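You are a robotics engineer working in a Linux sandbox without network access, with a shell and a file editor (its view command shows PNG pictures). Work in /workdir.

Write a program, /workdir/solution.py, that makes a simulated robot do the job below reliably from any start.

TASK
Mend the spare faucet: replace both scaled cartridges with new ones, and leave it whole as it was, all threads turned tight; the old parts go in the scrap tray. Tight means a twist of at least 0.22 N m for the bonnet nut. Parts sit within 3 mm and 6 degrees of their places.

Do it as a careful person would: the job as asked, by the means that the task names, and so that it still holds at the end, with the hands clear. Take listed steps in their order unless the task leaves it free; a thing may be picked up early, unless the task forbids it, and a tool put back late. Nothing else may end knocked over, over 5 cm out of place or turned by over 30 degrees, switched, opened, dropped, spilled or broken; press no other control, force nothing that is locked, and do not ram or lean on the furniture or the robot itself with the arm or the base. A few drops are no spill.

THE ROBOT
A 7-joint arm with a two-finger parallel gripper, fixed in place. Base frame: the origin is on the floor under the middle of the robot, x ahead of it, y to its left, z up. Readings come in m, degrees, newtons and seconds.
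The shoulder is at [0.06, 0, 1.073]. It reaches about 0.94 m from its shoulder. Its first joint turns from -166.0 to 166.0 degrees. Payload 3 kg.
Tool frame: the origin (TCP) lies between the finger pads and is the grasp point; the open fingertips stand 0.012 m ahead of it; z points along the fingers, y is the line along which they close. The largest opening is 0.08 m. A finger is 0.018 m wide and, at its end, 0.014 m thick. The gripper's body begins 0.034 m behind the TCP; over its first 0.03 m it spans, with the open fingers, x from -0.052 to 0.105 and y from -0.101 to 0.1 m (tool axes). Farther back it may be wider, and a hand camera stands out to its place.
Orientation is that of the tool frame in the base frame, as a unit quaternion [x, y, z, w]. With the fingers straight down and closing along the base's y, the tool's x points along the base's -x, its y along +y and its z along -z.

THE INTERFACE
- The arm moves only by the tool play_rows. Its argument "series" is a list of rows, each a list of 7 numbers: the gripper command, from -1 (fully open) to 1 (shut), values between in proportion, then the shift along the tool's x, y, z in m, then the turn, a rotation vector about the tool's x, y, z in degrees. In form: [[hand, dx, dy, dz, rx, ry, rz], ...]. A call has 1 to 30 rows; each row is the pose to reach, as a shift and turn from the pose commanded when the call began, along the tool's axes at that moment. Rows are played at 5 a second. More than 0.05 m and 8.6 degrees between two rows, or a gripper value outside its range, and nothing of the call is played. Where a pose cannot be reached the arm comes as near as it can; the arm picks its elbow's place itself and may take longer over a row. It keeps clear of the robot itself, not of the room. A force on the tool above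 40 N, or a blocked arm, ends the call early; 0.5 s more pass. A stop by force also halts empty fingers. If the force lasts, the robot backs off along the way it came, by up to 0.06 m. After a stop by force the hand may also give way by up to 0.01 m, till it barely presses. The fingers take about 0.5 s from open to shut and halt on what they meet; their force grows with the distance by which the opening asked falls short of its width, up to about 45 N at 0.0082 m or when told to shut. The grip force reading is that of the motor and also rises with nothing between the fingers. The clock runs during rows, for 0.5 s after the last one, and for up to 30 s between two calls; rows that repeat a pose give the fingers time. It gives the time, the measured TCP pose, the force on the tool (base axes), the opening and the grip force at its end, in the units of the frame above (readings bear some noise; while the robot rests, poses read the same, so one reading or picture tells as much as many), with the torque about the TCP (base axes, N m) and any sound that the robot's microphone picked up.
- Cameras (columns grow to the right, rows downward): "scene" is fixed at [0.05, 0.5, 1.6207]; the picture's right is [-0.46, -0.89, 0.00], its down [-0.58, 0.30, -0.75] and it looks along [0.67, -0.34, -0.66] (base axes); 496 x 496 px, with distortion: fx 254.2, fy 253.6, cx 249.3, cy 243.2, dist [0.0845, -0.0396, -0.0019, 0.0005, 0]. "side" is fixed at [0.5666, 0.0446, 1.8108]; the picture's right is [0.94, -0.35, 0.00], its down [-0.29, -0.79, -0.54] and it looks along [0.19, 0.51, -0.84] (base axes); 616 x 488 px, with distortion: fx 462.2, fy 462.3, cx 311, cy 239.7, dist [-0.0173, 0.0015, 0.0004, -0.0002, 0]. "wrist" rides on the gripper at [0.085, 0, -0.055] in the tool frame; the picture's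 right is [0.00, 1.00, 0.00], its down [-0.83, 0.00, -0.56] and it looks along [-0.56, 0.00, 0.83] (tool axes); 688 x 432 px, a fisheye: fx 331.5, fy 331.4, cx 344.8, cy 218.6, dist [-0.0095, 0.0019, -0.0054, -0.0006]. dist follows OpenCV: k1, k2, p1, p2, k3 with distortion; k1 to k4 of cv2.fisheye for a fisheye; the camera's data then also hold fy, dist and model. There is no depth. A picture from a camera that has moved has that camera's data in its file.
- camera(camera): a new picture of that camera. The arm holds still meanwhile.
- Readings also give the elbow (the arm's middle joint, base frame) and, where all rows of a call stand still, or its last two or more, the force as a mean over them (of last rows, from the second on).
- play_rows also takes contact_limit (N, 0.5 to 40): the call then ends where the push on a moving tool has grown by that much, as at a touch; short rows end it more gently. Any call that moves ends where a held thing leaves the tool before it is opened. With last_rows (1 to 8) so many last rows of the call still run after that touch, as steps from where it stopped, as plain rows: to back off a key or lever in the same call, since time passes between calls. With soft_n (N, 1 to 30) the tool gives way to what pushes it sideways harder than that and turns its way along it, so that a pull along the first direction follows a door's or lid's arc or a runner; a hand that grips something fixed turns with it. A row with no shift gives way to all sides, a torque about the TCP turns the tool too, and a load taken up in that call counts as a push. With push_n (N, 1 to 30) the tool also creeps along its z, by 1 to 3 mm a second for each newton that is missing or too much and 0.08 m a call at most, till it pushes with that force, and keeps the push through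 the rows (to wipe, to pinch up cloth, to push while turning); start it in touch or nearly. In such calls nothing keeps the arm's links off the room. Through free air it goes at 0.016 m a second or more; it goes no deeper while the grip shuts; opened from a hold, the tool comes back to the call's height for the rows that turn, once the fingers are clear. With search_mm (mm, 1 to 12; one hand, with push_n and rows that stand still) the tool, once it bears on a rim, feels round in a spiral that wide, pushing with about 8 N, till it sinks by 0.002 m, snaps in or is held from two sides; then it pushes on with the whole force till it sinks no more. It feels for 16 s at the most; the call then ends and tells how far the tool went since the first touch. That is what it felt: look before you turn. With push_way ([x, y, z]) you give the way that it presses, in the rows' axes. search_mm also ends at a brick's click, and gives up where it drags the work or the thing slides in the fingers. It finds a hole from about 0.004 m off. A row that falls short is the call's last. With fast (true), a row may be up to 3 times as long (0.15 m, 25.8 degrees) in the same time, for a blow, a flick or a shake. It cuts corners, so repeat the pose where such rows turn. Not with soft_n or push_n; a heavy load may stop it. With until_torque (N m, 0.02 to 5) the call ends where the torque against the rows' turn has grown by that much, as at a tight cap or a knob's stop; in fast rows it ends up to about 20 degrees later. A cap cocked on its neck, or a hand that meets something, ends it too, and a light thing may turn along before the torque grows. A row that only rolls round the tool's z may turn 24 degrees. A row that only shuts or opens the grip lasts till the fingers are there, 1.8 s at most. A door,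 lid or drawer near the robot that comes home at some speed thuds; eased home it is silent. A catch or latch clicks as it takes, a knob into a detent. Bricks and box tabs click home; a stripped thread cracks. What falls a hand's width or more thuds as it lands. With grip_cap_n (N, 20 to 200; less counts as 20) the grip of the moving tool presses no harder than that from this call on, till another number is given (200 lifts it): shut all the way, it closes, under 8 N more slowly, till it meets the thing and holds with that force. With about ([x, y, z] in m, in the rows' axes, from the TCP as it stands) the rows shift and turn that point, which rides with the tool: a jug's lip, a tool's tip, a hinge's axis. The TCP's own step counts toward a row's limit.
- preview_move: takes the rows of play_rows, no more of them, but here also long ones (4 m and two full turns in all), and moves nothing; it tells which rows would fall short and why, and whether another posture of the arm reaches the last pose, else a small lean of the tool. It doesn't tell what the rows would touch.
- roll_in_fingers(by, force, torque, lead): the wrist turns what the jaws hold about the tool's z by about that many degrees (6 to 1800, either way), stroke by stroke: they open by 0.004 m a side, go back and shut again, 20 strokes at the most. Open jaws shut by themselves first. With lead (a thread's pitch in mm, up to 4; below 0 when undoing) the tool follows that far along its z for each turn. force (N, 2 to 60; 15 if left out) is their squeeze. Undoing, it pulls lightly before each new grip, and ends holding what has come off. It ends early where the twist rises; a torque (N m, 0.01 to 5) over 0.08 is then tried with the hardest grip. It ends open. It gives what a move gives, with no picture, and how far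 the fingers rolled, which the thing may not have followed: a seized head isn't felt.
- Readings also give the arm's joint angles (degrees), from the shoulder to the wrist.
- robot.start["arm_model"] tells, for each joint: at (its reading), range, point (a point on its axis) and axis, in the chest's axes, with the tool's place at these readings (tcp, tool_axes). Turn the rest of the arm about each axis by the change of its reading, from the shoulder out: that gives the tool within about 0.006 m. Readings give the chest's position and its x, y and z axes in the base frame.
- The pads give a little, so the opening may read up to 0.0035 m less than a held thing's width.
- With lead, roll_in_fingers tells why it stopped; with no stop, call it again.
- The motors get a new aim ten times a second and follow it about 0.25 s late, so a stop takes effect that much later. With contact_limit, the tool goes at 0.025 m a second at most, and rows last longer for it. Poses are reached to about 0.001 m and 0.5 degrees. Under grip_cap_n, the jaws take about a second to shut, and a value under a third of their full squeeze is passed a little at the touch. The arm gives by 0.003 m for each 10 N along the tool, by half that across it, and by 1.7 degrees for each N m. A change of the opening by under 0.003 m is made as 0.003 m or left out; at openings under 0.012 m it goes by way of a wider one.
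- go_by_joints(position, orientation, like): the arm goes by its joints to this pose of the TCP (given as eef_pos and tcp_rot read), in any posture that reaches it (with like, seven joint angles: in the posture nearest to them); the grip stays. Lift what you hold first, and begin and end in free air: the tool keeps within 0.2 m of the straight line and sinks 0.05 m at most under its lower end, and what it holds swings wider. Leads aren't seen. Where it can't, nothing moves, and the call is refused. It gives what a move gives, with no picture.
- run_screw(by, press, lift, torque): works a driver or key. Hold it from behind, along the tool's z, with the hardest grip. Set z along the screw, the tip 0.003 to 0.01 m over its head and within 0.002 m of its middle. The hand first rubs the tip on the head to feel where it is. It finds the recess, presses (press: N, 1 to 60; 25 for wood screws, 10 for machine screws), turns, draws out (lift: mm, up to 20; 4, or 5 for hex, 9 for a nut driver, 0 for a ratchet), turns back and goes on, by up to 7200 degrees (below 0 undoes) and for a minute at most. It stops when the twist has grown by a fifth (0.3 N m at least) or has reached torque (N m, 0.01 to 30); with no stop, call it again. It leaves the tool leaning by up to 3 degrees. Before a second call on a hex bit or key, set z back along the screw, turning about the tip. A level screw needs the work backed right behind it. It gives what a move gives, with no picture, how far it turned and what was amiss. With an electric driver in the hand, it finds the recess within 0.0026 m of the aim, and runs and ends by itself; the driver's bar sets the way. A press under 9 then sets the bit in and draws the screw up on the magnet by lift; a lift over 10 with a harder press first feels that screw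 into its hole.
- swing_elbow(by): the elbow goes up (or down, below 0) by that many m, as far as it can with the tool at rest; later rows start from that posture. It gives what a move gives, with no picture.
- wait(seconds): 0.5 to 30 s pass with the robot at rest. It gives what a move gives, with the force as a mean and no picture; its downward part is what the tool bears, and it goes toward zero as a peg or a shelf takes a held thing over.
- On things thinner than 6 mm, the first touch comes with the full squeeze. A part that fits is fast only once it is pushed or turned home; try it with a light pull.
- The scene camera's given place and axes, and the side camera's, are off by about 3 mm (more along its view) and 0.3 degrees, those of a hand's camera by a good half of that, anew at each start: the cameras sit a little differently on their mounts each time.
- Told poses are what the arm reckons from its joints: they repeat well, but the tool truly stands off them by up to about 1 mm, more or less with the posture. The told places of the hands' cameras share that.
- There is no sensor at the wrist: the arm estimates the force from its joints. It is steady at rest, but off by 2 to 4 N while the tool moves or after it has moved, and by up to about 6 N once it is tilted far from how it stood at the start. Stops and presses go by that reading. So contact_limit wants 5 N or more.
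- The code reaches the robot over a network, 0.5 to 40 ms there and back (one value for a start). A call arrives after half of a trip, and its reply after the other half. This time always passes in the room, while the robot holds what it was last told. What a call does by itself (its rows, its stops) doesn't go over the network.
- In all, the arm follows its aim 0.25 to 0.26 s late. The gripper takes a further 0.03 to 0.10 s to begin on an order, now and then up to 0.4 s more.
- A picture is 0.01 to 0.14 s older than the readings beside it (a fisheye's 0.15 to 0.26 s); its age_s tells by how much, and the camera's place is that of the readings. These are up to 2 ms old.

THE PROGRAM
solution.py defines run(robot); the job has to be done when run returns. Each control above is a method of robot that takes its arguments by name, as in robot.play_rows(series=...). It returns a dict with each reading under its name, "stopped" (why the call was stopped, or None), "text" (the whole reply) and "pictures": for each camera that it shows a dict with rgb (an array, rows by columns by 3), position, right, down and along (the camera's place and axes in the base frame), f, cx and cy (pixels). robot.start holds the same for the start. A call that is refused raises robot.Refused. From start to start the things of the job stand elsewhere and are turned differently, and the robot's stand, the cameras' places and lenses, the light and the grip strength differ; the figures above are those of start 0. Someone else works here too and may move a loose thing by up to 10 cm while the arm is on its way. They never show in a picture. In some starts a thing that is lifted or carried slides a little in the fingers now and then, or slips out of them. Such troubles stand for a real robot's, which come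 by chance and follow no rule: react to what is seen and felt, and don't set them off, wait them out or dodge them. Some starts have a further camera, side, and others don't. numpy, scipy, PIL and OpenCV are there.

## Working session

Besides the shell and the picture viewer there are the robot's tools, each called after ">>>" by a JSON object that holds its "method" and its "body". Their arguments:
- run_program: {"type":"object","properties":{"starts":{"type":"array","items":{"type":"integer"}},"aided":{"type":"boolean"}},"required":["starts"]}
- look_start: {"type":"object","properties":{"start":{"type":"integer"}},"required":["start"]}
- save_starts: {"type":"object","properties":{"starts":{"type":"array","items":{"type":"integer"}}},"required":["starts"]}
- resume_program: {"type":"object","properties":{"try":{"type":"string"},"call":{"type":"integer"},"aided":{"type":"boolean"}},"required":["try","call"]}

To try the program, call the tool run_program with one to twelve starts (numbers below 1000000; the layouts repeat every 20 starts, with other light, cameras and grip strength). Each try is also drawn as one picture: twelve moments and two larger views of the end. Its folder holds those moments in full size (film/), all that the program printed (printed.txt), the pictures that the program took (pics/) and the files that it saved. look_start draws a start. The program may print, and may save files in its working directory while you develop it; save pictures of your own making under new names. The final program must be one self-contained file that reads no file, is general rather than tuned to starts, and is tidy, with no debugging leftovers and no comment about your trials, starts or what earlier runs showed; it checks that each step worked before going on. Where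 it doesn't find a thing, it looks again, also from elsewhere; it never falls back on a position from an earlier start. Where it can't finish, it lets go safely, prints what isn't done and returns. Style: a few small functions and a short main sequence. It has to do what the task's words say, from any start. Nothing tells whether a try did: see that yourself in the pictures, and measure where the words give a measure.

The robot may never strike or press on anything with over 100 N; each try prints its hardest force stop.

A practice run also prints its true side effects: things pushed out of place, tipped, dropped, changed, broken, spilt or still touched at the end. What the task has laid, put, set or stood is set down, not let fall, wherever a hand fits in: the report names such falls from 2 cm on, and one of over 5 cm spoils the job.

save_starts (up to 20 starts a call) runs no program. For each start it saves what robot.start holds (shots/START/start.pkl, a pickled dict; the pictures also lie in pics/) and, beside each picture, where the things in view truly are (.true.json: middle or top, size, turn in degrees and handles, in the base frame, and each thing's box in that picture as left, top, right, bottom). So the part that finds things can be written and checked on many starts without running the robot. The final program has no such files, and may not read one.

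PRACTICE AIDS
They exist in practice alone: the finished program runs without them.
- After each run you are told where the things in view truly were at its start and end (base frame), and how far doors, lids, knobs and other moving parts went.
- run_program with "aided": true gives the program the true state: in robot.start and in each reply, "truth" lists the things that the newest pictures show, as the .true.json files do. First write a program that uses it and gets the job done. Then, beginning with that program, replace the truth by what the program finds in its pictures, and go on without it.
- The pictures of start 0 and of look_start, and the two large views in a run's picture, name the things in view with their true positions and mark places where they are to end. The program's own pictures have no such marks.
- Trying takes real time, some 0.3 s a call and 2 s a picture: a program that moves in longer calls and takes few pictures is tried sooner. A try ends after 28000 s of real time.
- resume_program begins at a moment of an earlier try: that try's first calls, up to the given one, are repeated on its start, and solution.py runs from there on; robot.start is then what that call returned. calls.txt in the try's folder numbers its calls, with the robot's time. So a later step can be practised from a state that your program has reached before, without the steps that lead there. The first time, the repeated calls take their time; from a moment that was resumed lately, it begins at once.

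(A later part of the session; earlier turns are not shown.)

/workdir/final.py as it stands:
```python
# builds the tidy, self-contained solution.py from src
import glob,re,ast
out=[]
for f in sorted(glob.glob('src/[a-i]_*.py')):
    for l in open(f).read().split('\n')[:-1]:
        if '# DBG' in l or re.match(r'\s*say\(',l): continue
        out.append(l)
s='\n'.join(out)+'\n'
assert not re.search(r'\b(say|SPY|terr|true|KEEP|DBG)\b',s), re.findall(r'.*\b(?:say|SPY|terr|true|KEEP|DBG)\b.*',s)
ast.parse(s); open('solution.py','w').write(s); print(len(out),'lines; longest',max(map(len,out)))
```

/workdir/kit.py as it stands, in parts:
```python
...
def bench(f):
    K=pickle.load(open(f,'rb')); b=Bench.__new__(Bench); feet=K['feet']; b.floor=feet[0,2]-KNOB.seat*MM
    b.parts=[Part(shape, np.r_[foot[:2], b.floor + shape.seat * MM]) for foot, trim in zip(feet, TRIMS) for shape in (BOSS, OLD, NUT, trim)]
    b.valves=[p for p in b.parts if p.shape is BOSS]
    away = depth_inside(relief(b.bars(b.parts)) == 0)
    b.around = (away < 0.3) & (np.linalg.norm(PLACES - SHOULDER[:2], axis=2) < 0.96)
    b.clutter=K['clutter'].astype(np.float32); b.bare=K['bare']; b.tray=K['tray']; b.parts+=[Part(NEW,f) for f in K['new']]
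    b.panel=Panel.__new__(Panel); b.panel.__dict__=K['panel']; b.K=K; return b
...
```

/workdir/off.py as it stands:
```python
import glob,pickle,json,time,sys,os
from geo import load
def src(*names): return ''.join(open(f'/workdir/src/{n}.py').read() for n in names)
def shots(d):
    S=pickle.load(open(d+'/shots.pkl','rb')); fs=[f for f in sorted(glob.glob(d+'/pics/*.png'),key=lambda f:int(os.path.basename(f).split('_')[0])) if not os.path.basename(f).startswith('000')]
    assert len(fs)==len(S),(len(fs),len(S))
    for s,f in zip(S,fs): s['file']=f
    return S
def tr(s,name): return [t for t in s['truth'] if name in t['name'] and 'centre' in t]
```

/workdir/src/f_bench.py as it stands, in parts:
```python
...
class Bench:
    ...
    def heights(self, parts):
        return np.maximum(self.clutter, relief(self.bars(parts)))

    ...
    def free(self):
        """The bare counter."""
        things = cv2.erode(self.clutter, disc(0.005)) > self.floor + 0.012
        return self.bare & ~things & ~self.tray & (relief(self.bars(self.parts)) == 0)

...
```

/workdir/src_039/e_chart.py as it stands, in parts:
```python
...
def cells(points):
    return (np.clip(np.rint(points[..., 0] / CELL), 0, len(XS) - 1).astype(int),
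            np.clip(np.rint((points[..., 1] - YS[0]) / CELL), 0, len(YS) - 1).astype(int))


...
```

```bash
cd /workdir; python3 final.py; for s in 0 1 2 3 4; do echo "== $s"; grep -E "DROPPED|TROUBLE|found|GAVE|grip bonnet|spot bonnet" runs/040_start$s/log.txt | cut -c1-210 | head -24; done
```

```text
1530 lines; longest 136
== 0
   #48 [95] grip bonnet nut [0.6289, 0.5341, 0.9434, 40.1925, 0.0] 2 part [0.6289, 0.5341, 0.9174, 0.0, 0.0]
   #90 [180] spot bonnet nut [0.525, 0.37, 0.8594, 52.175, 0.3333] room 4 tilt 0
   #91 [190] DROPPED set bonnet [0.5248, 0.3697, 0.9967]
   #91 [190] TROUBLE set bonnet nut the part slipped out of the fingers
   #118 [233] found bonnet nut [0.6252, 0.5117, 0.9035, 273.0, 90.0, 0.1716] [0.6255, 0.512, 0.9031, 92.25, 90.0, 0.1464] [0.6412, 0.6053, 0.8898, 192.75, 90.0, 0.1459] [0.6265, 0.5095, 0.9001, 188.25, 90.0, 0.
   #143 [272] found bonnet nut [0.6487, 0.0478, 0.859, 362.25, 90.0, 0.2132] [0.6487, 0.0478, 0.859, 2.25, 90.0, 0.2132] [0.461, 0.1503, 0.9028, 318.0, 90.0, 0.2019] [0.6485, 0.0558, 0.8624, 182.25, 90.0, 0.198
   #143 [272] grip bonnet nut [0.6537, 0.0479, 0.8785, 2.25, 45.0] 5 part [0.6487, 0.0478, 0.8594, 362.25, 90.0]
   #146 [307] grip bonnet nut [0.6533, 0.0455, 0.8785, -8.25, 45.0] 5 part [0.6483, 0.0462, 0.8594, 351.75, 90.0]
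   #149 [314] grip bonnet nut [0.6557, 0.0327, 0.8785, -1.25, 45.0] 5 part [0.6507, 0.0328, 0.8594, 358.75, 90.0]
   #155 [326] TROUBLE grasp bonnet nut the fingers missed the bonnet nut
   #182 [372] found bonnet nut [0.6243, 0.5105, 0.905, 272.25, 90.0, 0.1813] [0.626, 0.513, 0.902, 88.5, 90.0, 0.1702] [0.642, 0.606, 0.892, 11.25, 90.0, 0.1566] [0.6402, 0.6055, 0.889, 180.75, 90.0, 0.1473]
   #207 [420] found bonnet nut [0.6375, 0.6075, 0.8998, 197.25, 90.0, 0.2697] [0.6385, 0.6055, 0.9099, 17.25, 90.0, 0.2422] [0.548, 0.1155, 0.8639, 0.75, 90.0, 0.1731] [0.6213, 0.5325, 0.9126, 0.0, 0.0, 0.1641]
   #207 [420] grip bonnet nut [0.6316, 0.6049, 0.9176, 62.25, -15.0] 3 part [0.6375, 0.6075, 0.8998, 197.25, 90.0]
   #210 [456] grip bonnet nut [0.6427, 0.6002, 0.9246, 39.5, -15.0] 1 part [0.6427, 0.6002, 0.8998, 199.5, 90.0]
   #213 [460] grip bonnet nut [0.6307, 0.6046, 0.9176, 64.25, -15.0] 3 part [0.6365, 0.6074, 0.8998, 199.25, 90.0]
   #220 [472] TROUBLE grasp bonnet nut the fingers missed the bonnet nut
   #248 [522] found bonnet nut [0.624, 0.5107, 0.905, 273.75, 90.0, 0.1731] [0.6415, 0.6068, 0.8898, 15.0, 90.0, 0.1459] [0.6255, 0.512, 0.9035, 87.75, 90.0, 0.1425] [0.6414, 0.6019, 0.8998, 195.75, 90.0, 0.135
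   #257 [548] found bonnet nut [0.6825, 0.377, 0.895, 3.0, 90.0, 0.4858] [0.6825, 0.3783, 0.8946, 183.75, 90.0, 0.4371] [0.677, 0.3788, 0.9035, 336.75, 90.0, 0.4059] [0.6103, 0.0725, 0.8699, 18.0, 90.0, 0.3357]
   #257 [548] grip bonnet nut [0.6861, 0.3717, 0.9198, -17.0, 25.0] 4 part [0.6825, 0.377, 0.895, 3.0, 90.0]
   #261 [586] TROUBLE grasp bonnet nut the bonnet nut is not where it was
   #261 [586] GAVE UP bonnet nut park
   #347 [765] grip bonnet nut [0.6861, 0.3717, 0.9198, -17.0, 25.0] 4 part [0.6825, 0.377, 0.895, 3.0, 90.0]
   #351 [780] grip bonnet nut [0.6989, 0.3826, 0.9198, -42.0, 25.0] 2 part [0.6952, 0.3859, 0.895, 3.0, 90.0]
   #354 [785] grip bonnet nut [0.681, 0.3647, 0.9141, -37.25, 35.0] 4 part [0.6794, 0.3709, 0.895, 7.75, 90.0]
== 1
   #47 [102] grip bonnet nut [0.5788, 0.4319, 0.9438, 27.7783, 0.0] 2 part [0.5788, 0.4319, 0.9178, 0.0, 0.0]
   #93 [191] spot bonnet nut [0.675, 0.3175, 0.8598, 204.6552, -0.0299] room 4 tilt 0
   #94 [203] DROPPED set bonnet [0.6617, 0.3326, 1.0238]
   #94 [203] TROUBLE set bonnet nut the part slipped out of the fingers
   #122 [239] found bonnet nut [0.703, 0.3195, 0.8605, 0.0, 180.0, 0.6901] [0.7045, 0.3195, 0.859, 0.0, 0.0, 0.5708] [0.7062, 0.3182, 0.85, 341.25, 90.0, 0.5116] [0.7062, 0.3182, 0.85, -18.75, 90.0, 0.5116]
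   #122 [239] grip bonnet nut [0.703, 0.3195, 0.8858, 22.7783, 0.0] 4 part [0.703, 0.3195, 0.8598, 0.0, 180.0]
   #125 [276] TROUBLE grasp bonnet nut the hand was held up on its way
   #152 [309] found bonnet nut [0.7038, 0.319, 0.8598, 0.0, 180.0, 0.7405] [0.7035, 0.319, 0.8602, 0.0, 180.0, 0.6792] [0.7037, 0.319, 0.8602, 0.0, 0.0, 0.5385] [0.704, 0.3185, 0.8523, 342.0, 90.0, 0.5115]
   #152 [309] grip bonnet nut [0.7038, 0.319, 0.8858, -7.2217, 0.0] 4 part [0.7038, 0.319, 0.8598, 0.0, 180.0]
   #163 [354] spot bonnet nut [0.6825, 0.31, 0.8598, 38.0045, 0.021] room 4 tilt 180
   #218 [474] grip bonnet nut [0.6825, 0.31, 0.8858, 208.1746, -25.0] 5 part [0.6825, 0.31, 0.8598, 38.1746, 180.0]
   #227 [492] TROUBLE lift bonnet nut the part slipped out of the fingers
   #255 [529] found bonnet nut [0.6904, 0.3039, 0.8598, 38.1746, 180.0, 0.757] [0.691, 0.3038, 0.8587, 0.0, 180.0, 0.7216] [0.6917, 0.304, 0.8579, 0.0, 0.0, 0.6284] [0.6928, 0.3035, 0.85, 344.25, 90.0, 0.5445]
   #255 [529] grip bonnet nut [0.6904, 0.3039, 0.8858, 213.1746, -25.0] 3 part [0.6904, 0.3039, 0.8598, 38.1746, 180.0]
   #261 [568] TROUBLE grasp bonnet nut the fingers did not get down to the bonnet nut
   #289 [605] found bonnet nut [0.6909, 0.3045, 0.8598, 38.1746, 180.0, 0.7559] [0.6895, 0.3048, 0.8613, 0.0, 180.0, 0.7164] [0.6915, 0.3045, 0.859, 0.0, 0.0, 0.6086] [0.6913, 0.3038, 0.8512, 341.25, 90.0, 0.53
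   #289 [605] grip bonnet nut [0.6909, 0.3045, 0.8858, 138.1746, 0.0] 4 part [0.6909, 0.3045, 0.8598, 38.1746, 180.0]
   #299 [647] spot bonnet nut [0.675, 0.3025, 0.8598, 213.0569, -0.1319] room 4 tilt 180
   #305 [662] grip bonnet nut [0.675, 0.3025, 0.8858, 212.9925, -25.0] 4 part [0.675, 0.3025, 0.8598, 212.9925, 180.0]
   #314 [672] spot bonnet nut [0.5925, -0.41, 0.8598, 107.9032, 45.0] room 5 tilt -90
   #324 [709] grip bonnet nut [0.5917, -0.4075, 0.8784, 107.6061, -25.0] 5 part [0.5917, -0.4075, 0.8598, 287.6061, 90.0]
   #327 [716] grip bonnet nut [0.6066, -0.3962, 0.8784, 107.6061, -25.0] 5 part [0.6066, -0.3962, 0.8598, 287.6061, 90.0]
   #330 [722] TROUBLE grasp bonnet nut the hand was held up on its way
   #358 [757] found bonnet nut [0.579, 0.433, 0.9162, 0.0, 0.0, 0.1644] [0.4195, 0.0678, 0.8883, 317.25, 90.0, 0.096] [0.382, 0.0705, 0.8722, 0.0, 90.0, 0.0891] [0.382, 0.07, 0.8722, 180.0, 90.0, 0.0842]
== 2
   #50 [98] grip bonnet nut [0.4939, 0.57, 0.944, 28.7216, 0.0] 2 part [0.4939, 0.57, 0.918, 0.0, 0.0]
   #91 [179] spot bonnet nut [0.3675, 0.5875, 0.86, 73.647, 0.333] room 3 tilt 0
   #92 [190] DROPPED set bonnet [0.3678, 0.5879, 0.9488]
   #92 [190] TROUBLE set bonnet nut the part slipped out of the fingers
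   #119 [227] found bonnet nut [0.4295, 0.637, 0.8611, 0.0, 180.0, 0.6114] [0.4298, 0.6345, 0.8566, 65.25, 90.0, 0.4921] [0.4308, 0.6375, 0.8581, 0.0, 0.0, 0.4646] [0.4305, 0.6355, 0.8555, 245.25, 90.0, 0.4581]
   #119 [227] grip bonnet nut [0.4295, 0.637, 0.886, -31.2784, 0.0] 4 part [0.4295, 0.637, 0.86, 0.0, 180.0]
   #130 [273] spot bonnet nut [0.3675, 0.34, 0.86, -30.852, -0.0305] room 3 tilt 180
   #190 [411] grip bonnet nut [0.3675, 0.34, 0.886, 139.0376, 55.0] 5 part [0.3675, 0.34, 0.86, -30.9624, 180.0]
   #200 [428] spot bonnet nut [0.6675, 0.1375, 0.86, 138.7878, -31.0] room 4 tilt 90
   #208 [457] grip bonnet nut [0.6685, 0.1366, 0.8786, 139.0845, 25.0] 4 part [0.6685, 0.1366, 0.86, 139.0845, 90.0]
   #211 [465] TROUBLE grasp bonnet nut the bonnet nut is not where it was
   #238 [504] found bonnet nut [0.4949, 0.5716, 0.9134, 0.0, 0.0, 0.1845] [0.4752, 0.5528, 0.9206, 206.25, 90.0, 0.1147] [0.4752, 0.5533, 0.9187, 24.75, 90.0, 0.1] [0.469, 0.5543, 0.9071, 122.25, 90.0, 0.0775]
   #263 [546] found bonnet nut [0.4952, 0.5729, 0.9131, 0.0, 0.0, 0.1852] [0.6719, 0.146, 0.86, 180.5845, 90.0, 0.1749] [0.5048, 0.5473, 0.9086, 123.75, 90.0, 0.1415] [0.5172, 0.3897, 0.8996, 308.25, 90.0, 0.13
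   #263 [546] TROUBLE recover the bonnet nut is nowhere to be seen
   #290 [595] found bonnet nut [0.4949, 0.5711, 0.9146, 0.0, 0.0, 0.1895] [0.4762, 0.554, 0.9176, 201.0, 90.0, 0.1267] [0.4762, 0.562, 0.8917, 117.75, 90.0, 0.0827] [0.479, 0.5485, 0.9109, 30.75, 90.0, 0.0809]
   #315 [639] found bonnet nut [0.418, 0.144, 0.8581, 10.5, 90.0, 0.2469] [0.4467, 0.1808, 0.8735, 303.0, 90.0, 0.225] [0.4949, 0.5731, 0.9124, 0.0, 0.0, 0.1991] [0.4417, 0.1775, 0.8881, 123.0, 90.0, 0.1939]
   #315 [639] grip bonnet nut [0.418, 0.144, 0.8786, 190.5, -25.0] 4 part [0.418, 0.144, 0.86, 10.5, 90.0]
   #318 [673] TROUBLE grasp bonnet nut the bonnet nut is not where it was
   #346 [713] found bonnet nut [0.4242, 0.1494, 0.86, 8.25, 90.0, 0.2413] [0.4937, 0.5714, 0.9139, 0.0, 0.0, 0.175] [0.4747, 0.5568, 0.9101, 201.0, 90.0, 0.1113] [0.4735, 0.5543, 0.9139, 12.75, 90.0, 0.0977]
   #346 [713] grip bonnet nut [0.4242, 0.1494, 0.8791, 28.25, 35.0] 4 part [0.4242, 0.1494, 0.86, 8.25, 90.0]
   #349 [748] TROUBLE grasp bonnet nut the bonnet nut is not where it was
   #349 [748] GAVE UP bonnet nut screw_on
== 3
   #50 [100] grip bonnet nut [0.511, 0.5677, 0.9438, 30.5379, 0.0] 2 part [0.511, 0.5677, 0.9178, 0.0, 0.0]
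   #92 [183] spot bonnet nut [0.42, 0.715, 0.8598, 75.6872, -0.0305] room 4 tilt 0
   #93 [191] DROPPED set bonnet [0.4471, 0.6585, 1.0102]
   #93 [191] TROUBLE set bonnet nut the part slipped out of the fingers
   #120 [229] found bonnet nut [0.4375, 0.6733, 0.8613, 0.0, 0.0, 0.6635] [0.4375, 0.6733, 0.8617, 0.0, 180.0, 0.429] [0.4382, 0.6703, 0.8598, 273.75, 90.0, 0.3341] [0.4387, 0.663, 0.8624, 94.5, 90.0, 0.3084]
   #120 [229] grip bonnet nut [0.4375, 0.6733, 0.8858, 30.5379, 5.0] 2 part [0.4375, 0.6733, 0.8598, 0.0, 0.0]
   #129 [273] spot bonnet nut [0.4725, 0.6625, 0.8598, 45.1639, 4.7836] room 2 tilt 0
   #187 [395] grip bonnet nut [0.4725, 0.6625, 0.8858, 49.9718, 0.0] 2 part [0.4725, 0.6625, 0.8598, 44.9718, 0.0]
   #197 [412] DROPPED offer bonnet [0.4755, 0.6488, 0.9849]
   #197 [412] TROUBLE offer bonnet nut the part slipped out of the fingers
   #224 [450] found bonnet nut [0.452, 0.6595, 0.8609, 0.0, 0.0, 0.8671] [0.4525, 0.661, 0.8602, 0.0, 180.0, 0.6123] [0.4525, 0.6602, 0.8557, 247.5, 90.0, 0.5321] [0.4512, 0.6572, 0.8587, 67.5, 90.0, 0.4968]
   #224 [450] grip bonnet nut [0.452, 0.6595, 0.8858, 9.9718, 0.0] 2 part [0.452, 0.6595, 0.8598, 0.0, 0.0]
== 4
   #48 [102] grip bonnet nut [0.4712, 0.531, 0.9441, 37.245, 0.0] 2 part [0.4712, 0.531, 0.9181, 0.0, 0.0]
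   #90 [181] spot bonnet nut [0.6, 0.4075, 0.8601, 142.429, 0.1432] room 5 tilt 0
   #91 [196] DROPPED set bonnet [0.6009, 0.4071, 0.9594]
   #91 [196] TROUBLE set bonnet nut the part slipped out of the fingers
   #118 [229] found bonnet nut [0.629, 0.5142, 0.8623, 330.0, 90.0, 0.5287] [0.6292, 0.5145, 0.8601, 150.0, 90.0, 0.4344] [0.6305, 0.511, 0.8593, 219.0, 90.0, 0.3273] [0.6292, 0.51, 0.8608, 45.0, 90.0, 0.3198]
   #118 [229] grip bonnet nut [0.6283, 0.5103, 0.8849, 170.0, -15.0] 3 part [0.629, 0.5142, 0.8601, 330.0, 90.0]
   #128 [271] spot bonnet nut [0.585, 0.4375, 0.8601, -13.9081, 45.0] room 3 tilt 0
   #137 [303] spot bonnet nut [0.405, 0.3025, 0.8601, 165.8353, 45.0] room 3 tilt 0
   #196 [442] grip bonnet nut [0.3975, 0.3044, 0.8861, 176.0014, 0.0] 5 part [0.3975, 0.3044, 0.8601, 166.0014, 0.0]
   #200 [452] grip bonnet nut [0.3883, 0.3164, 0.8861, 166.0014, 0.0] 4 part [0.3883, 0.3164, 0.8601, 166.0014, 0.0]
   #210 [468] DROPPED offer bonnet [0.4501, 0.4768, 1.0236]
   #210 [468] TROUBLE offer bonnet nut the part slipped out of the fingers
   #237 [502] found bonnet nut [0.4728, 0.5312, 0.9171, 0.0, 0.0, 0.1233] [0.3835, 0.3145, 0.8601, 166.0014, 0.0, 0.1106] [0.4982, 0.343, 0.9061, 255.0, 90.0, 0.0626] [0.4723, 0.5277, 0.9397, 0.0, 0.0, 0.0533]
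   #260 [541] found bonnet nut [0.6145, 0.072, 0.8485, 235.5, 90.0, 0.1721] [0.6133, 0.0728, 0.85, 55.5, 90.0, 0.1642] [0.5945, 0.145, 0.8556, 52.5, 90.0, 0.1345] [0.5973, 0.143, 0.8533, 232.5, 90.0, 0.1315]
   #260 [541] TROUBLE recover the bonnet nut is nowhere to be seen
   #287 [581] found bonnet nut [0.4741, 0.5312, 0.913, 0.0, 0.0, 0.1197] [0.3841, 0.3142, 0.8601, 166.0014, 0.0, 0.108] [0.3572, 0.1478, 0.8811, 30.0, 90.0, 0.0617] [0.4746, 0.5332, 0.9372, 0.0, 0.0, 0.0525]
   #310 [619] found bonnet nut [0.6073, 0.0765, 0.8657, 232.5, 90.0, 0.1629] [0.6063, 0.0772, 0.8657, 52.5, 90.0, 0.1561] [0.4726, 0.5317, 0.9152, 0.0, 0.0, 0.1482] [0.3423, 0.1655, 0.8725, 217.5, 90.0, 0.1268]
   #310 [619] TROUBLE recover the bonnet nut is nowhere to be seen
   #337 [660] found bonnet nut [0.4731, 0.531, 0.9143, 0.0, 0.0, 0.1296] [0.4578, 0.5125, 0.9162, 10.5, 90.0, 0.1144] [0.3873, 0.3197, 0.8601, 166.0014, 0.0, 0.1028] [0.4743, 0.5332, 0.9371, 0.0, 0.0, 0.0578]
   #360 [698] found bonnet nut [0.512, 0.348, 0.908, 0.0, 180.0, 0.1555] [0.5115, 0.348, 0.9005, 307.5, 90.0, 0.15] [0.6093, 0.0765, 0.8522, 237.0, 90.0, 0.1404] [0.4728, 0.531, 0.9166, 0.0, 0.0, 0.14]
   #360 [698] TROUBLE recover the bonnet nut is nowhere to be seen
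   #360 [698] GAVE UP bonnet nut screw_on
```

```bash
cd /workdir; for s in 5 6 7 8 9; do echo "== $s"; grep -E "DROPPED|TROUBLE|found|GAVE|grip bonnet|spot bonnet" runs/040_start$s/log.txt | cut -c1-170 | head -18; done; cat lg.py
```

```text
== 5
   #48 [102] grip bonnet nut [0.5215, 0.4742, 0.9439, 33.7721, 0.0] 2 part [0.5215, 0.4742, 0.9179, 0.0, 0.0]
   #89 [187] spot bonnet nut [0.405, 0.535, 0.8599, 195.8481, -0.0432] room 4 tilt 0
   #90 [198] DROPPED set bonnet [0.4044, 0.5347, 1.0084]
   #90 [198] TROUBLE set bonnet nut the part slipped out of the fingers
   #118 [234] found bonnet nut [0.39, 0.4845, 0.8614, 0.0, 180.0, 0.594] [0.3902, 0.484, 0.8599, 0.0, 0.0, 0.4697] [0.3902, 0.4842, 0.8543, 60.75, 90.0, 0.3694] [0.39, 0.
   #118 [234] grip bonnet nut [0.39, 0.4845, 0.8859, 148.7721, 55.0] 5 part [0.39, 0.4845, 0.8599, 0.0, 180.0]
   #127 [276] spot bonnet nut [0.675, -0.4625, 0.8599, 58.5947, -31.0] room 5 tilt 90
   #189 [438] grip bonnet nut [0.6769, -0.4593, 0.879, 58.5717, 45.0] 5 part [0.6743, -0.4636, 0.8599, 58.5717, 90.0]
   #193 [454] grip bonnet nut [0.66, -0.4603, 0.879, 79.8217, 45.0] 5 part [0.6591, -0.4652, 0.8599, 79.8217, 90.0]
   #196 [461] grip bonnet nut [0.6462, -0.4617, 0.879, 82.8217, 45.0] 5 part [0.6456, -0.4667, 0.8599, 82.8217, 90.0]
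   #202 [472] TROUBLE grasp bonnet nut the fingers missed the bonnet nut
   #230 [509] found bonnet nut [0.5225, 0.474, 0.9163, 0.0, 0.0, 0.1825] [0.51, 0.463, 0.9141, 228.0, 90.0, 0.1093] [0.5028, 0.4573, 0.9149, 22.5, 90.0, 0.0982] [0.5248, 
   #255 [549] found bonnet nut [0.5238, 0.4758, 0.9123, 0.0, 0.0, 0.1866] [0.6285, 0.0685, 0.9051, 356.25, 90.0, 0.1135] [0.6285, 0.07, 0.9066, -3.0, 90.0, 0.1114] [0.623
   #255 [549] TROUBLE recover the bonnet nut is nowhere to be seen
   #282 [592] found bonnet nut [0.5223, 0.474, 0.9153, 0.0, 0.0, 0.1894] [0.5107, 0.455, 0.9205, 263.25, 90.0, 0.1376] [0.5005, 0.454, 0.9198, 9.0, 90.0, 0.115] [0.5065, 
   #307 [632] found bonnet nut [0.4933, 0.0895, 0.8835, 269.25, 90.0, 0.222] [0.4915, 0.09, 0.8914, 90.75, 90.0, 0.1973] [0.4605, 0.0432, 0.8764, 309.0, 90.0, 0.184] [0.5
   #307 [632] grip bonnet nut [0.4932, 0.0845, 0.9021, -90.75, 55.0] 5 part [0.4933, 0.0895, 0.8835, 269.25, 90.0]
   #311 [670] grip bonnet nut [0.5063, 0.0978, 0.9021, -90.0, 55.0] 5 part [0.5063, 0.1028, 0.8835, 270.0, 90.0]
== 6
   #49 [99] grip bonnet nut [0.5501, 0.5482, 0.943, 45.2063, 0.0] 2 part [0.5501, 0.5482, 0.917, 0.0, 0.0]
   #95 [188] spot bonnet nut [0.465, 0.37, 0.859, 57.2278, 0.2736] room 4 tilt 0
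   #96 [198] DROPPED set bonnet [0.4654, 0.3699, 1.0215]
   #96 [198] TROUBLE set bonnet nut the part slipped out of the fingers
   #123 [234] found bonnet nut [0.4455, 0.3395, 0.8579, 0.0, 0.0, 0.9152] [0.4457, 0.3395, 0.8597, 0.0, 180.0, 0.6766] [0.4482, 0.3423, 0.8601, 57.75, 90.0, 0.3852] [0.44
   #123 [234] grip bonnet nut [0.4455, 0.3395, 0.885, 45.2063, 0.0] 5 part [0.4455, 0.3395, 0.859, 0.0, 0.0]
   #132 [275] spot bonnet nut [0.465, 0.37, 0.859, 45.1783, -0.2997] room 4 tilt 0
   #188 [389] grip bonnet nut [0.465, 0.37, 0.885, 45.1783, 0.0] 4 part [0.465, 0.37, 0.859, 45.1783, 0.0]
   #200 [410] DROPPED offer bonnet [0.4716, 0.3825, 1.0229]
   #200 [410] TROUBLE offer bonnet nut the part slipped out of the fingers
   #227 [447] found bonnet nut [0.44, 0.4195, 0.8639, 0.0, 180.0, 0.6187] [0.4405, 0.4185, 0.8564, 0.0, 0.0, 0.4965] [0.443, 0.4172, 0.8571, 41.25, 90.0, 0.3097] [0.4425,
   #227 [447] grip bonnet nut [0.44, 0.4195, 0.885, 45.1783, 0.0] 0 part [0.44, 0.4195, 0.859, 0.0, 180.0]
   #227 [447] TROUBLE grasp bonnet nut the hand has no room at the bonnet nut
   #254 [515] found bonnet nut [0.4389, 0.4194, 0.859, 0.0, 180.0, 0.5998] [0.4402, 0.4197, 0.8575, 0.0, 180.0, 0.5415] [0.4405, 0.419, 0.8545, 0.0, 0.0, 0.4804] [0.4385,
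   #254 [515] grip bonnet nut [0.4389, 0.4194, 0.885, 190.1783, 15.0] 1 part [0.4389, 0.4194, 0.859, 0.0, 180.0]
   #264 [561] spot bonnet nut [0.6675, 0.5125, 0.859, 174.9435, 14.7919] room 3 tilt 180
   #273 [584] grip bonnet nut [0.6675, 0.5125, 0.885, 130.025, -25.0] 3 part [0.6675, 0.5125, 0.859, 175.025, 180.0]
   #276 [588] grip bonnet nut [0.6688, 0.5192, 0.885, 180.025, 0.0] 5 part [0.6688, 0.5192, 0.859, 175.025, 180.0]
== 7
   #49 [102] grip bonnet nut [0.5931, 0.3771, 0.9432, 29.2766, 0.0] 2 part [0.5931, 0.3771, 0.9172, 0.0, 0.0]
   #91 [188] spot bonnet nut [0.7125, 0.265, 0.8592, 104.2902, -0.029] room 4 tilt 0
   #92 [198] DROPPED set bonnet [0.7125, 0.265, 1.0085]
   #92 [198] TROUBLE set bonnet nut the part slipped out of the fingers
   #119 [229] found bonnet nut [0.7248, 0.26, 0.8611, 0.0, 0.0, 0.9905] [0.7245, 0.26, 0.8618, 0.0, 180.0, 0.7788] [0.7213, 0.2605, 0.8596, 348.0, 90.0, 0.6239] [0.7228, 
   #119 [229] grip bonnet nut [0.7248, 0.26, 0.8852, -50.7234, 0.0] 4 part [0.7248, 0.26, 0.8592, 0.0, 0.0]
   #129 [274] spot bonnet nut [0.7125, 0.2575, 0.8592, -50.8231, 0.2563] room 4 tilt 0
   #189 [396] grip bonnet nut [0.7125, 0.2575, 0.8852, -50.8239, 0.0] 4 part [0.7125, 0.2575, 0.8592, -50.8239, 0.0]
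   #201 [418] DROPPED offer bonnet [0.6509, 0.3206, 0.9904]
   #201 [418] TROUBLE offer bonnet nut the part slipped out of the fingers
   #228 [448] found bonnet nut [0.6965, 0.3105, 0.8603, 0.0, 180.0, 0.7267] [0.6972, 0.3105, 0.8596, 0.0, 0.0, 0.6638] [0.6965, 0.31, 0.8528, -6.0, 90.0, 0.5402] [0.6965,
   #228 [448] grip bonnet nut [0.6965, 0.3105, 0.8852, -55.8239, 45.0] 4 part [0.6965, 0.3105, 0.8592, 0.0, 180.0]
   #235 [489] TROUBLE grasp bonnet nut the fingers did not get down to the bonnet nut
   #263 [522] found bonnet nut [0.6965, 0.31, 0.8592, 0.0, 180.0, 0.7413] [0.6957, 0.31, 0.8603, 0.0, 180.0, 0.7198] [0.6962, 0.31, 0.86, 0.0, 0.0, 0.6433] [0.6962, 0.31,
   #263 [522] grip bonnet nut [0.6965, 0.31, 0.8852, 114.1761, -25.0] 3 part [0.6965, 0.31, 0.8592, 0.0, 180.0]
   #272 [563] spot bonnet nut [0.5025, 0.04, 0.8592, 114.1641, 45.0] room 1 tilt -90
   #280 [589] grip bonnet nut [0.4963, 0.0406, 0.8778, 94.1001, -25.0] 3 part [0.4999, 0.0458, 0.8592, 294.1001, 90.0]
   #283 [596] grip bonnet nut [0.4869, 0.054, 0.8778, 87.6001, -25.0] 4 part [0.4869, 0.054, 0.8592, 287.6001, 90.0]
== 8
   #50 [102] grip bonnet nut [0.5482, 0.5686, 0.9437, 16.3528, 0.0] 2 part [0.5482, 0.5686, 0.9177, 0.0, 0.0]
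   #92 [185] spot bonnet nut [0.4275, 0.6175, 0.8597, 61.4587, 0.1301] room 4 tilt 0
   #93 [192] DROPPED set bonnet [0.495, 0.5902, 1.0122]
   #93 [192] TROUBLE set bonnet nut the part slipped out of the fingers
   #120 [235] found bonnet nut [0.498, 0.5897, 0.8916, 0.0, 0.0, 0.8654] [0.4982, 0.5897, 0.8916, 0.0, 180.0, 0.546] [0.4943, 0.5867, 0.8938, 36.75, 90.0, 0.3202] [0.4975
   #120 [235] grip bonnet nut [0.498, 0.5897, 0.9176, 116.3528, 30.0] 2 part [0.498, 0.5897, 0.8916, 0.0, 0.0]
   #130 [277] spot bonnet nut [0.4125, 0.595, 0.8597, 161.4477, 30.2388] room 3 tilt 0
   #189 [404] grip bonnet nut [0.4125, 0.595, 0.8857, 71.5278, 0.0] 3 part [0.4125, 0.595, 0.8597, 161.5278, 0.0]
   #200 [423] DROPPED offer bonnet [0.4472, 0.5887, 0.9459]
   #200 [423] TROUBLE offer bonnet nut the part slipped out of the fingers
   #227 [466] found bonnet nut [0.5491, 0.569, 0.9158, 0.0, 0.0, 0.1751] [0.5287, 0.5622, 0.9169, 177.75, 90.0, 0.1274] [0.5252, 0.5652, 0.9109, -9.75, 90.0, 0.1233] [0.5
   #246 [505] found bonnet nut [0.5285, 0.547, 0.8997, 334.5, 90.0, 0.1866] [0.5267, 0.5525, 0.9068, 72.0, 90.0, 0.185] [0.5255, 0.5538, 0.9094, 252.0, 90.0, 0.1672] [0.5
   #246 [505] TROUBLE recover the bonnet nut is nowhere to be seen
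   #273 [557] found bonnet nut [0.5498, 0.5695, 0.9158, 0.0, 0.0, 0.1679] [0.5255, 0.564, 0.9151, 173.25, 90.0, 0.1386] [0.525, 0.5632, 0.9166, -15.0, 90.0, 0.1231] [0.53
   #292 [594] found bonnet nut [0.5302, 0.5523, 0.9177, 343.5, 90.0, 0.1795] [0.5588, 0.1473, 0.8946, 16.5, 90.0, 0.1726] [0.5217, 0.546, 0.9068, -14.25, 90.0, 0.155] [0.
   #292 [594] TROUBLE recover the bonnet nut is nowhere to be seen
   #319 [645] found bonnet nut [0.5498, 0.5695, 0.9149, 0.0, 0.0, 0.1721] [0.5373, 0.5523, 0.9128, 70.5, 90.0, 0.1693] [0.5368, 0.5475, 0.8971, -8.25, 90.0, 0.129] [0.534
   #338 [684] found bonnet nut [0.5287, 0.5458, 0.9004, 338.25, 90.0, 0.2036] [0.521, 0.5465, 0.9098, -16.5, 90.0, 0.1432] [0.5496, 0.5698, 0.9121, 0.0, 0.0, 0.1401] [0.5
== 9
   #48 [101] grip bonnet nut [0.543, 0.4437, 0.9438, 36.5693, 0.0] 2 part [0.543, 0.4437, 0.9178, 0.0, 0.0]
   #92 [189] spot bonnet nut [0.4275, 0.52, 0.8598, 129.653, 0.1818] room 3 tilt 0
   #93 [198] DROPPED set bonnet [0.4388, 0.5123, 1.0245]
   #93 [198] TROUBLE set bonnet nut the part slipped out of the fingers
   #120 [230] found bonnet nut [0.4845, 0.5358, 0.8594, 238.5, 90.0, 0.9042] [0.484, 0.5348, 0.8602, 59.25, 90.0, 0.6757] [0.4848, 0.5358, 0.8643, 0.0, 180.0, 0.5488] [0.
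   #120 [230] grip bonnet nut [0.4884, 0.535, 0.8776, 78.5, -15.0] 2 part [0.4845, 0.5358, 0.8598, 238.5, 90.0]
   #129 [273] spot bonnet nut [0.405, 0.5275, 0.8598, 155.5481, 45.0] room 3 tilt 0
   #188 [400] grip bonnet nut [0.398, 0.5307, 0.8858, 230.9242, 0.0] 3 part [0.398, 0.5307, 0.8598, 155.9242, 0.0]
   #192 [409] grip bonnet nut [0.3906, 0.5368, 0.8858, 245.9242, 0.0] 4 part [0.3906, 0.5368, 0.8598, 155.9242, 0.0]
   #203 [424] DROPPED offer bonnet [0.4839, 0.4798, 0.9857]
   #203 [424] TROUBLE offer bonnet nut the part slipped out of the fingers
   #231 [457] found bonnet nut [0.3892, 0.5441, 0.8598, 155.9242, 0.0, 0.1628] [0.528, 0.4225, 0.9189, 90.0, 90.0, 0.1527] [0.5432, 0.4432, 0.9188, 0.0, 0.0, 0.1316] [0.5
   #256 [501] found bonnet nut [0.3565, 0.1148, 0.856, 141.75, 90.0, 0.2154] [0.54, 0.446, 0.9189, 0.0, 0.0, 0.1822] [0.631, 0.0127, 0.8519, 227.25, 90.0, 0.1709] [0.358,
   #256 [501] grip bonnet nut [0.3565, 0.1148, 0.8789, 141.75, 35.0] 5 part [0.3565, 0.1148, 0.8598, 141.75, 90.0]
   #259 [536] grip bonnet nut [0.3574, 0.1109, 0.8789, 146.5, 35.0] 5 part [0.3574, 0.1109, 0.8598, 166.5, 90.0]
   #262 [542] grip bonnet nut [0.3566, 0.0948, 0.8776, 181.0, -5.0] 5 part [0.3566, 0.0948, 0.8598, 181.0, 90.0]
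   #265 [548] TROUBLE grasp bonnet nut the hand was held up on its way
   #292 [579] found bonnet nut [0.3574, 0.0988, 0.8598, 178.75, 90.0, 0.4172] [0.5432, 0.4447, 0.9157, 0.0, 0.0, 0.1403] [0.449, 0.614, 0.8763, 142.5, 90.0, 0.0578] [0.52
import sys,re
# lg.py dir [from to] : condensed log; with range prints all lines
d=sys.argv[1]; L=open(f'runs/{d}/log.txt').read().split('\n')
def num(l):
    m=re.match(r'\s*#?(\d+) ',l); return int(m.group(1)) if m else -1
def short(l):
    l=re.sub(r'stops so far[^|]*','',l); l=re.sub(r"\{'contact_limit': (\d+)\}",r'L\1',l); l=re.sub(r' q4=\S+ q7=\S+','',l); l=l.replace(', ',',').replace('stopped in row','stop').replace('knob and sleeve','trim').replace(' cartridge','').replace('tilt ','t')
    l=re.sub(r'(-?\d+\.\d\d)\d+(?=[,\]]| )',lambda m:m.group(0) if abs(float(m.group(0)))<1.3 and 'hang' not in l and 'nominal' not in l else m.group(1)[:-1],l)
    return l.strip()[:190]
if len(sys.argv)>3:
    for l in L:
        if int(sys.argv[2])<=num(l)<=int(sys.argv[3]): print(short(l))
else:
    pat=sys.argv[2] if len(sys.argv)>2 else r'TROUBLE|SLID|left the|Error'
    for l in L:
        if re.search(pat,l): print(short(l))
```

```bash
cd /workdir; for d in runs/0*; do [ -f $d/log.txt ] || continue; grep -q DROPPED $d/log.txt && continue; n=$(grep -c "left the tool\|slipped" $d/log.txt); [ $n -gt 0 ] && { echo "== $d"; grep -B1 "left the tool" $d/log.txt | cut -c1-260 | head -4; grep -m2 "slipped\|found" $d/log.txt | cut -c1-150; }; done 2>&1 | head -90
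```

```text
== runs/034_start205
   #169 [346] hazard 0.0264
170 [350.4] offer bonnet nut n=22  p=[0.4778, 0.4943, 1.0017] yaw=154.5 lean=0.1 F=[0.5, 0.6, 0.0] Mz=-0.22 w=0.0 gf=25.2 q4=100.8 q7=-102.3 stopped in row 15: the held thing left the tool; the commanded pose is now the measured one
   #170 [350] TROUBLE the part slipped out of the fingers
== runs/036_start205
   #348 [696] hang bonnet nut [1.75, 0.5, -1.75, 0.5] 1.1028 1.1028
349 [699.2] offer bonnet nut n=12  p=[0.525, 0.323, 1.0238] yaw=143.3 lean=0.1 F=[0.5, 0.7, -0.6] Mz=-0.09 w=0.0 gf=24.6 q4=118.4 q7=-105.7 stopped in row 8: the held thing left the tool; the commanded pose is now the measured one
   #349 [699] TROUBLE offer bonnet nut the part slipped out of the fingers
   #376 [734] found bonnet nut [0.3842, 0.3242, 0.8533, -2.25, 90.0, 0.6837] [0.3842, 0.2935, 0.8559, -2.25, 90.0, 0.683] [0.6258, 0.3802, 0.8634, 309
== runs/038_start418
299 [650.3] lift bonnet nut n=2 {'contact_limit': 35} p=[0.6138, 0.3324, 0.8975] yaw=-160.5 lean=0.1 F=[1.0, -1.0, -1.9] Mz=0.1 w=0.0344 gf=36.4 q4=104.9 q7=-157.4 
300 [651.3] lift bonnet nut n=3  p=[0.6137, 0.3323, 0.9168] yaw=-160.5 lean=0.2 F=[0.3, -1.0, -0.4] Mz=0.11 w=0.0 gf=24.4 q4=104.8 q7=-158.0 stopped in row 3: the held thing left the tool; the commanded pose is now the measured one
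   #229 [470] found bonnet nut [0.6181, 0.333, 0.8597, 199.6971, 0.0, 1.0292] [0.6175, 0.3333, 0.8608, 0.0, 0.0, 1.0275] [0.6155, 0.3333, 0.8634, 0.0,
   #292 [610] found bonnet nut [0.6163, 0.3328, 0.8597, 199.3138, 0.0, 1.0138] [0.6148, 0.333, 0.8619, 0.0, 0.0, 1.0128] [0.6148, 0.333, 0.8623, 0.0, 
== runs/039_start430
161 [329.4] lift bonnet nut n=2 {'contact_limit': 35} p=[0.7034, 0.4529, 0.8977] yaw=149.7 lean=-0.1 F=[-2.3, 2.2, -1.3] Mz=0.04 w=0.0353 gf=28.3 q4=53.0 q7=-107.4 
162 [330.7] lift bonnet nut n=3  p=[0.7035, 0.4525, 0.9174] yaw=149.7 lean=0.0 F=[-0.7, 2.3, -1.1] Mz=-0.11 w=0.0 gf=21.5 q4=53.3 q7=-107.6 stopped in row 3: the held thing left the tool; the commanded pose is now the measured one
   #162 [331] TROUBLE lift bonnet nut the part slipped out of the fingers
   #190 [376] found bonnet nut [0.6986, 0.4471, 0.8595, 149.7306, 0.0, 1.021] [0.697, 0.447, 0.8617, 0.0, 0.0, 0.9954] [0.6957, 0.447, 0.8629, 0.0, 18
```

```bash
cd /workdir; python3 lg.py 040_start1 218 227; echo; python3 lg.py 040_start1 122 125 | tail -5; echo;  python3 lg.py 040_start1 255 261; echo; python3 lg.py 040_start7 228 235
```

```text
218 [473.8] push n=2  p=[0.5795,0.4308,1.0016] yaw=52.9 lean=0.5 F=[-0.7,-0.5,-0.3] Mz=-0.01 w=0.0 gf=28.9
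#218 [474] top new 0.0007
#218 [474] SHIFTED new push_on
#218 [474] grip bonnet nut [0.6825,0.31,0.8858,208.1,-25.0] 5 part [0.6825,0.31,0.8598,38.1,180.0]
219 [476.0] grasp bonnet nut n=1  p=[0.5795,0.4308,1.0017] yaw=52.9 lean=0.5 F=[-0.9,-0.4,-0.2] Mz=-0.03 w=0.0485 gf=0.0
220 [482.0] grasp bonnet nut n=22  p=[0.6678,0.3193,1.0048] yaw=-166.7 lean=-22.6 F=[-1.4,0.2,-0.8] Mz=0.03 w=0.0485 gf=0.1
221 [484.9] grasp bonnet nut n=12  p=[0.683,0.3092,0.9154] yaw=-151.8 lean=-25.2 F=[-0.4,-0.6,-0.8] Mz=0.15 w=0.0485 gf=0.0
#222 [485] see bonnet nut [0.6817,0.3084,0.8598,38.1,180.0] moved [-0.8125,-1.6] match 0.5242 ERR [-1.3,0.4,0.3] t180
223 [486.0] grasp bonnet nut n=2 L12 p=[0.6815,0.3081,0.9069] yaw=-151.8 lean=-24.8 F=[-0.7,0.4,0.1] Mz=0.2 w=0.0485 gf=0.0
224 [488.0] grasp bonnet nut n=5 L8 p=[0.6816,0.309,0.8861] yaw=-151.7 lean=-25.1 F=[-1.1,-0.2,0.8] Mz=0.24 w=0.0485 gf=0.0
225 [489.6] grasp bonnet nut n=1  p=[0.6824,0.3089,0.8862] yaw=-151.7 lean=-25.1 F=[-1.8,-1.0,0.2] Mz=0.21 w=0.0347 gf=36.8
226 [490.8] lift bonnet nut n=2 L35 p=[0.6821,0.309,0.8979] yaw=-151.8 lean=-24.9 F=[-1.0,0.0,-1.4] Mz=0.14 w=0.0347 gf=37.0
227 [491.9] lift bonnet nut n=3  p=[0.6811,0.3095,0.919] yaw=-151.7 lean=-25.1 F=[0.6,-0.5,-1.4] Mz=-0.13 w=0.0 gf=28.9 stop 3: the held thing left the tool; the commanded pose is now the me
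#227 [492] TROUBLE lift bonnet nut the part slipped out of the fingers

#122 [239] grip bonnet nut [0.703,0.3195,0.8858,22.7,0.0] 4 part [0.703,0.3195,0.8598,0.0,180.0]
123 [270.0] grasp bonnet nut n=1  p=[0.5325,0.3311,1.0831] yaw=126.1 lean=-0.2 F=[-0.2,-0.2,-0.8] Mz=0.04 w=0.0478 gf=0.1
124 [275.1] grasp bonnet nut n=22  p=[0.7025,0.3203,0.9207] yaw=22.3 lean=-0.2 F=[-5.3,0.6,11.2] Mz=0.0 w=0.0474 gf=0.1
125 [276.1] grasp bonnet nut n=2  p=[0.7033,0.3181,0.9095] yaw=22.8 lean=0.0 F=[-0.1,-1.4,0.8] Mz=-0.01 w=0.0478 gf=0.1
#125 [276] TROUBLE grasp bonnet nut the hand was held up on its way

#255 [529] found bonnet nut [0.6904,0.3039,0.8598,38.1,180.0,0.757] [0.691,0.3038,0.8587,0.0,180.0,0.7216] [0.6917,0.304,0.8579,0.0,0.0,0.6284] [0.6928,0.3035,0.85,344.25,90.0,0.5445]
#255 [529] grip bonnet nut [0.6904,0.3039,0.8858,213.1,-25.0] 3 part [0.6904,0.3039,0.8598,38.1,180.0]
256 [560.0] grasp bonnet nut n=1  p=[0.5316,0.3307,1.0826] yaw=126.1 lean=-0.2 F=[-1.1,1.3,0.2] Mz=0.04 w=0.0479 gf=0.0
257 [563.9] grasp bonnet nut n=14  p=[0.6909,0.3029,0.9152] yaw=-147.1 lean=-25.0 F=[0.0,-1.3,-1.6] Mz=0.04 w=0.0479 gf=0.0
#258 [564] see bonnet nut [0.6888,0.3029,0.8598,38.1,180.0] moved [-1.6,-0.9375] match 0.51
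259 [565.0] grasp bonnet nut n=2 L12 p=[0.6884,0.3034,0.9074] yaw=-146.6 lean=-24.7 F=[-0.8,0.3,-1.0] Mz=0.15 w=0.0479 gf=0.0
260 [565.9] grasp bonnet nut n=2 L12 p=[0.6889,0.303,0.9067] yaw=-147.1 lean=-25.4 F=[-0.6,0.1,0.6] Mz=0.09 w=0.0479 gf=0.1
261 [567.8] grasp bonnet nut n=5 L8 p=[0.6885,0.3038,0.8962] yaw=-146.8 lean=-24.8 F=[-0.1,-0.3,-0.3] Mz=0.18 w=0.0479 gf=0.1 stop 4: TOUCH
#261 [568] TROUBLE grasp bonnet nut the fingers did not get down to the bonnet nut

#228 [448] found bonnet nut [0.6965,0.3105,0.8603,0.0,180.0,0.7267] [0.6972,0.3105,0.8596,0.0,0.0,0.6638] [0.6965,0.31,0.8528,-6.0,90.0,0.5402] [0.6965,0.31,0.8528,354.0,90.0,0.5402]
#228 [448] grip bonnet nut [0.6965,0.3105,0.8852,-55.8,45.0] 4 part [0.6965,0.3105,0.8592,0.0,180.0]
229 [478.4] grasp bonnet nut n=1  p=[0.55,0.2751,1.0842] yaw=129.4 lean=-0.0 F=[1.9,0.7,1.5] Mz=-0.09 w=0.0481 gf=0.0
#229 [478] hazard 0.0134
230 [483.5] grasp bonnet nut n=22  p=[0.6744,0.3048,0.9415] yaw=-27.5 lean=38.3 F=[1.9,2.5,2.6] Mz=0.23 w=0.0481 gf=0.1
231 [485.0] grasp bonnet nut n=5  p=[0.6968,0.3097,0.9134] yaw=-55.6 lean=44.8 F=[1.7,0.7,-0.1] Mz=0.26 w=0.0481 gf=0.0
#232 [485] see bonnet nut [0.6977,0.3109,0.8592,0.0,180.0] moved [1.1875,0.4375] match 0.8118 ERR [-0.3,-0.1,-0.3] t180
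233 [486.2] grasp bonnet nut n=2 L12 p=[0.6972,0.3119,0.906] yaw=-55.9 lean=45.0 F=[3.4,-0.1,-0.4] Mz=0.32 w=0.0481 gf=0.1
234 [487.1] grasp bonnet nut n=2 L12 p=[0.6971,0.3108,0.9048] yaw=-55.9 lean=45.0 F=[3.2,0.3,0.0] Mz=0.33 w=0.0481 gf=0.0
235 [489.0] grasp bonnet nut n=5 L8 p=[0.6984,0.3117,0.893] yaw=-56.0 lean=44.4 F=[3.6,0.9,0.7] Mz=0.39 w=0.0481 gf=0.0 stop 5: TOUCH
#235 [489] TROUBLE grasp bonnet nut the fingers did not get down to the bonnet nut
```

```bash
cd /workdir; cat > t51.py <<'E'
from kit import *
ims=[]
for s,pt in ((1,(0.5925,-0.41)),(2,(0.6675,0.1375)),(5,(0.675,-0.4625)),(7,(0.5025,0.04))):
    b=bench(f'runs/040_start{s}/keep.pkl'); h=b.heights(b.parts)-b.floor
    im=cv2.applyColorMap(np.uint8(np.clip(h/0.15,0,1)*255),cv2.COLORMAP_TURBO); im[(h<=0.002)]=(40,40,40); im[b.free()]=(130,130,130); im[b.tray&(h<0.03)]=(0,140,255)
    edge=b.around&~(cv2.erode(b.around.astype(np.uint8),np.ones((3,3)))>0); im[edge]=(0,255,0)
    i,j=cells(np.array(pt)); cv2.circle(im,(int(j),int(i)),6,(255,0,255),2)
    ims.append(np.ascontiguousarray(im[60:420,200:820][::-1,::-1]))
cv2.imwrite('v/a.png',np.vstack([np.hstack(ims[:2]),np.hstack(ims[2:])]))
E
python3 t51.py
```

```text
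(no output)
```

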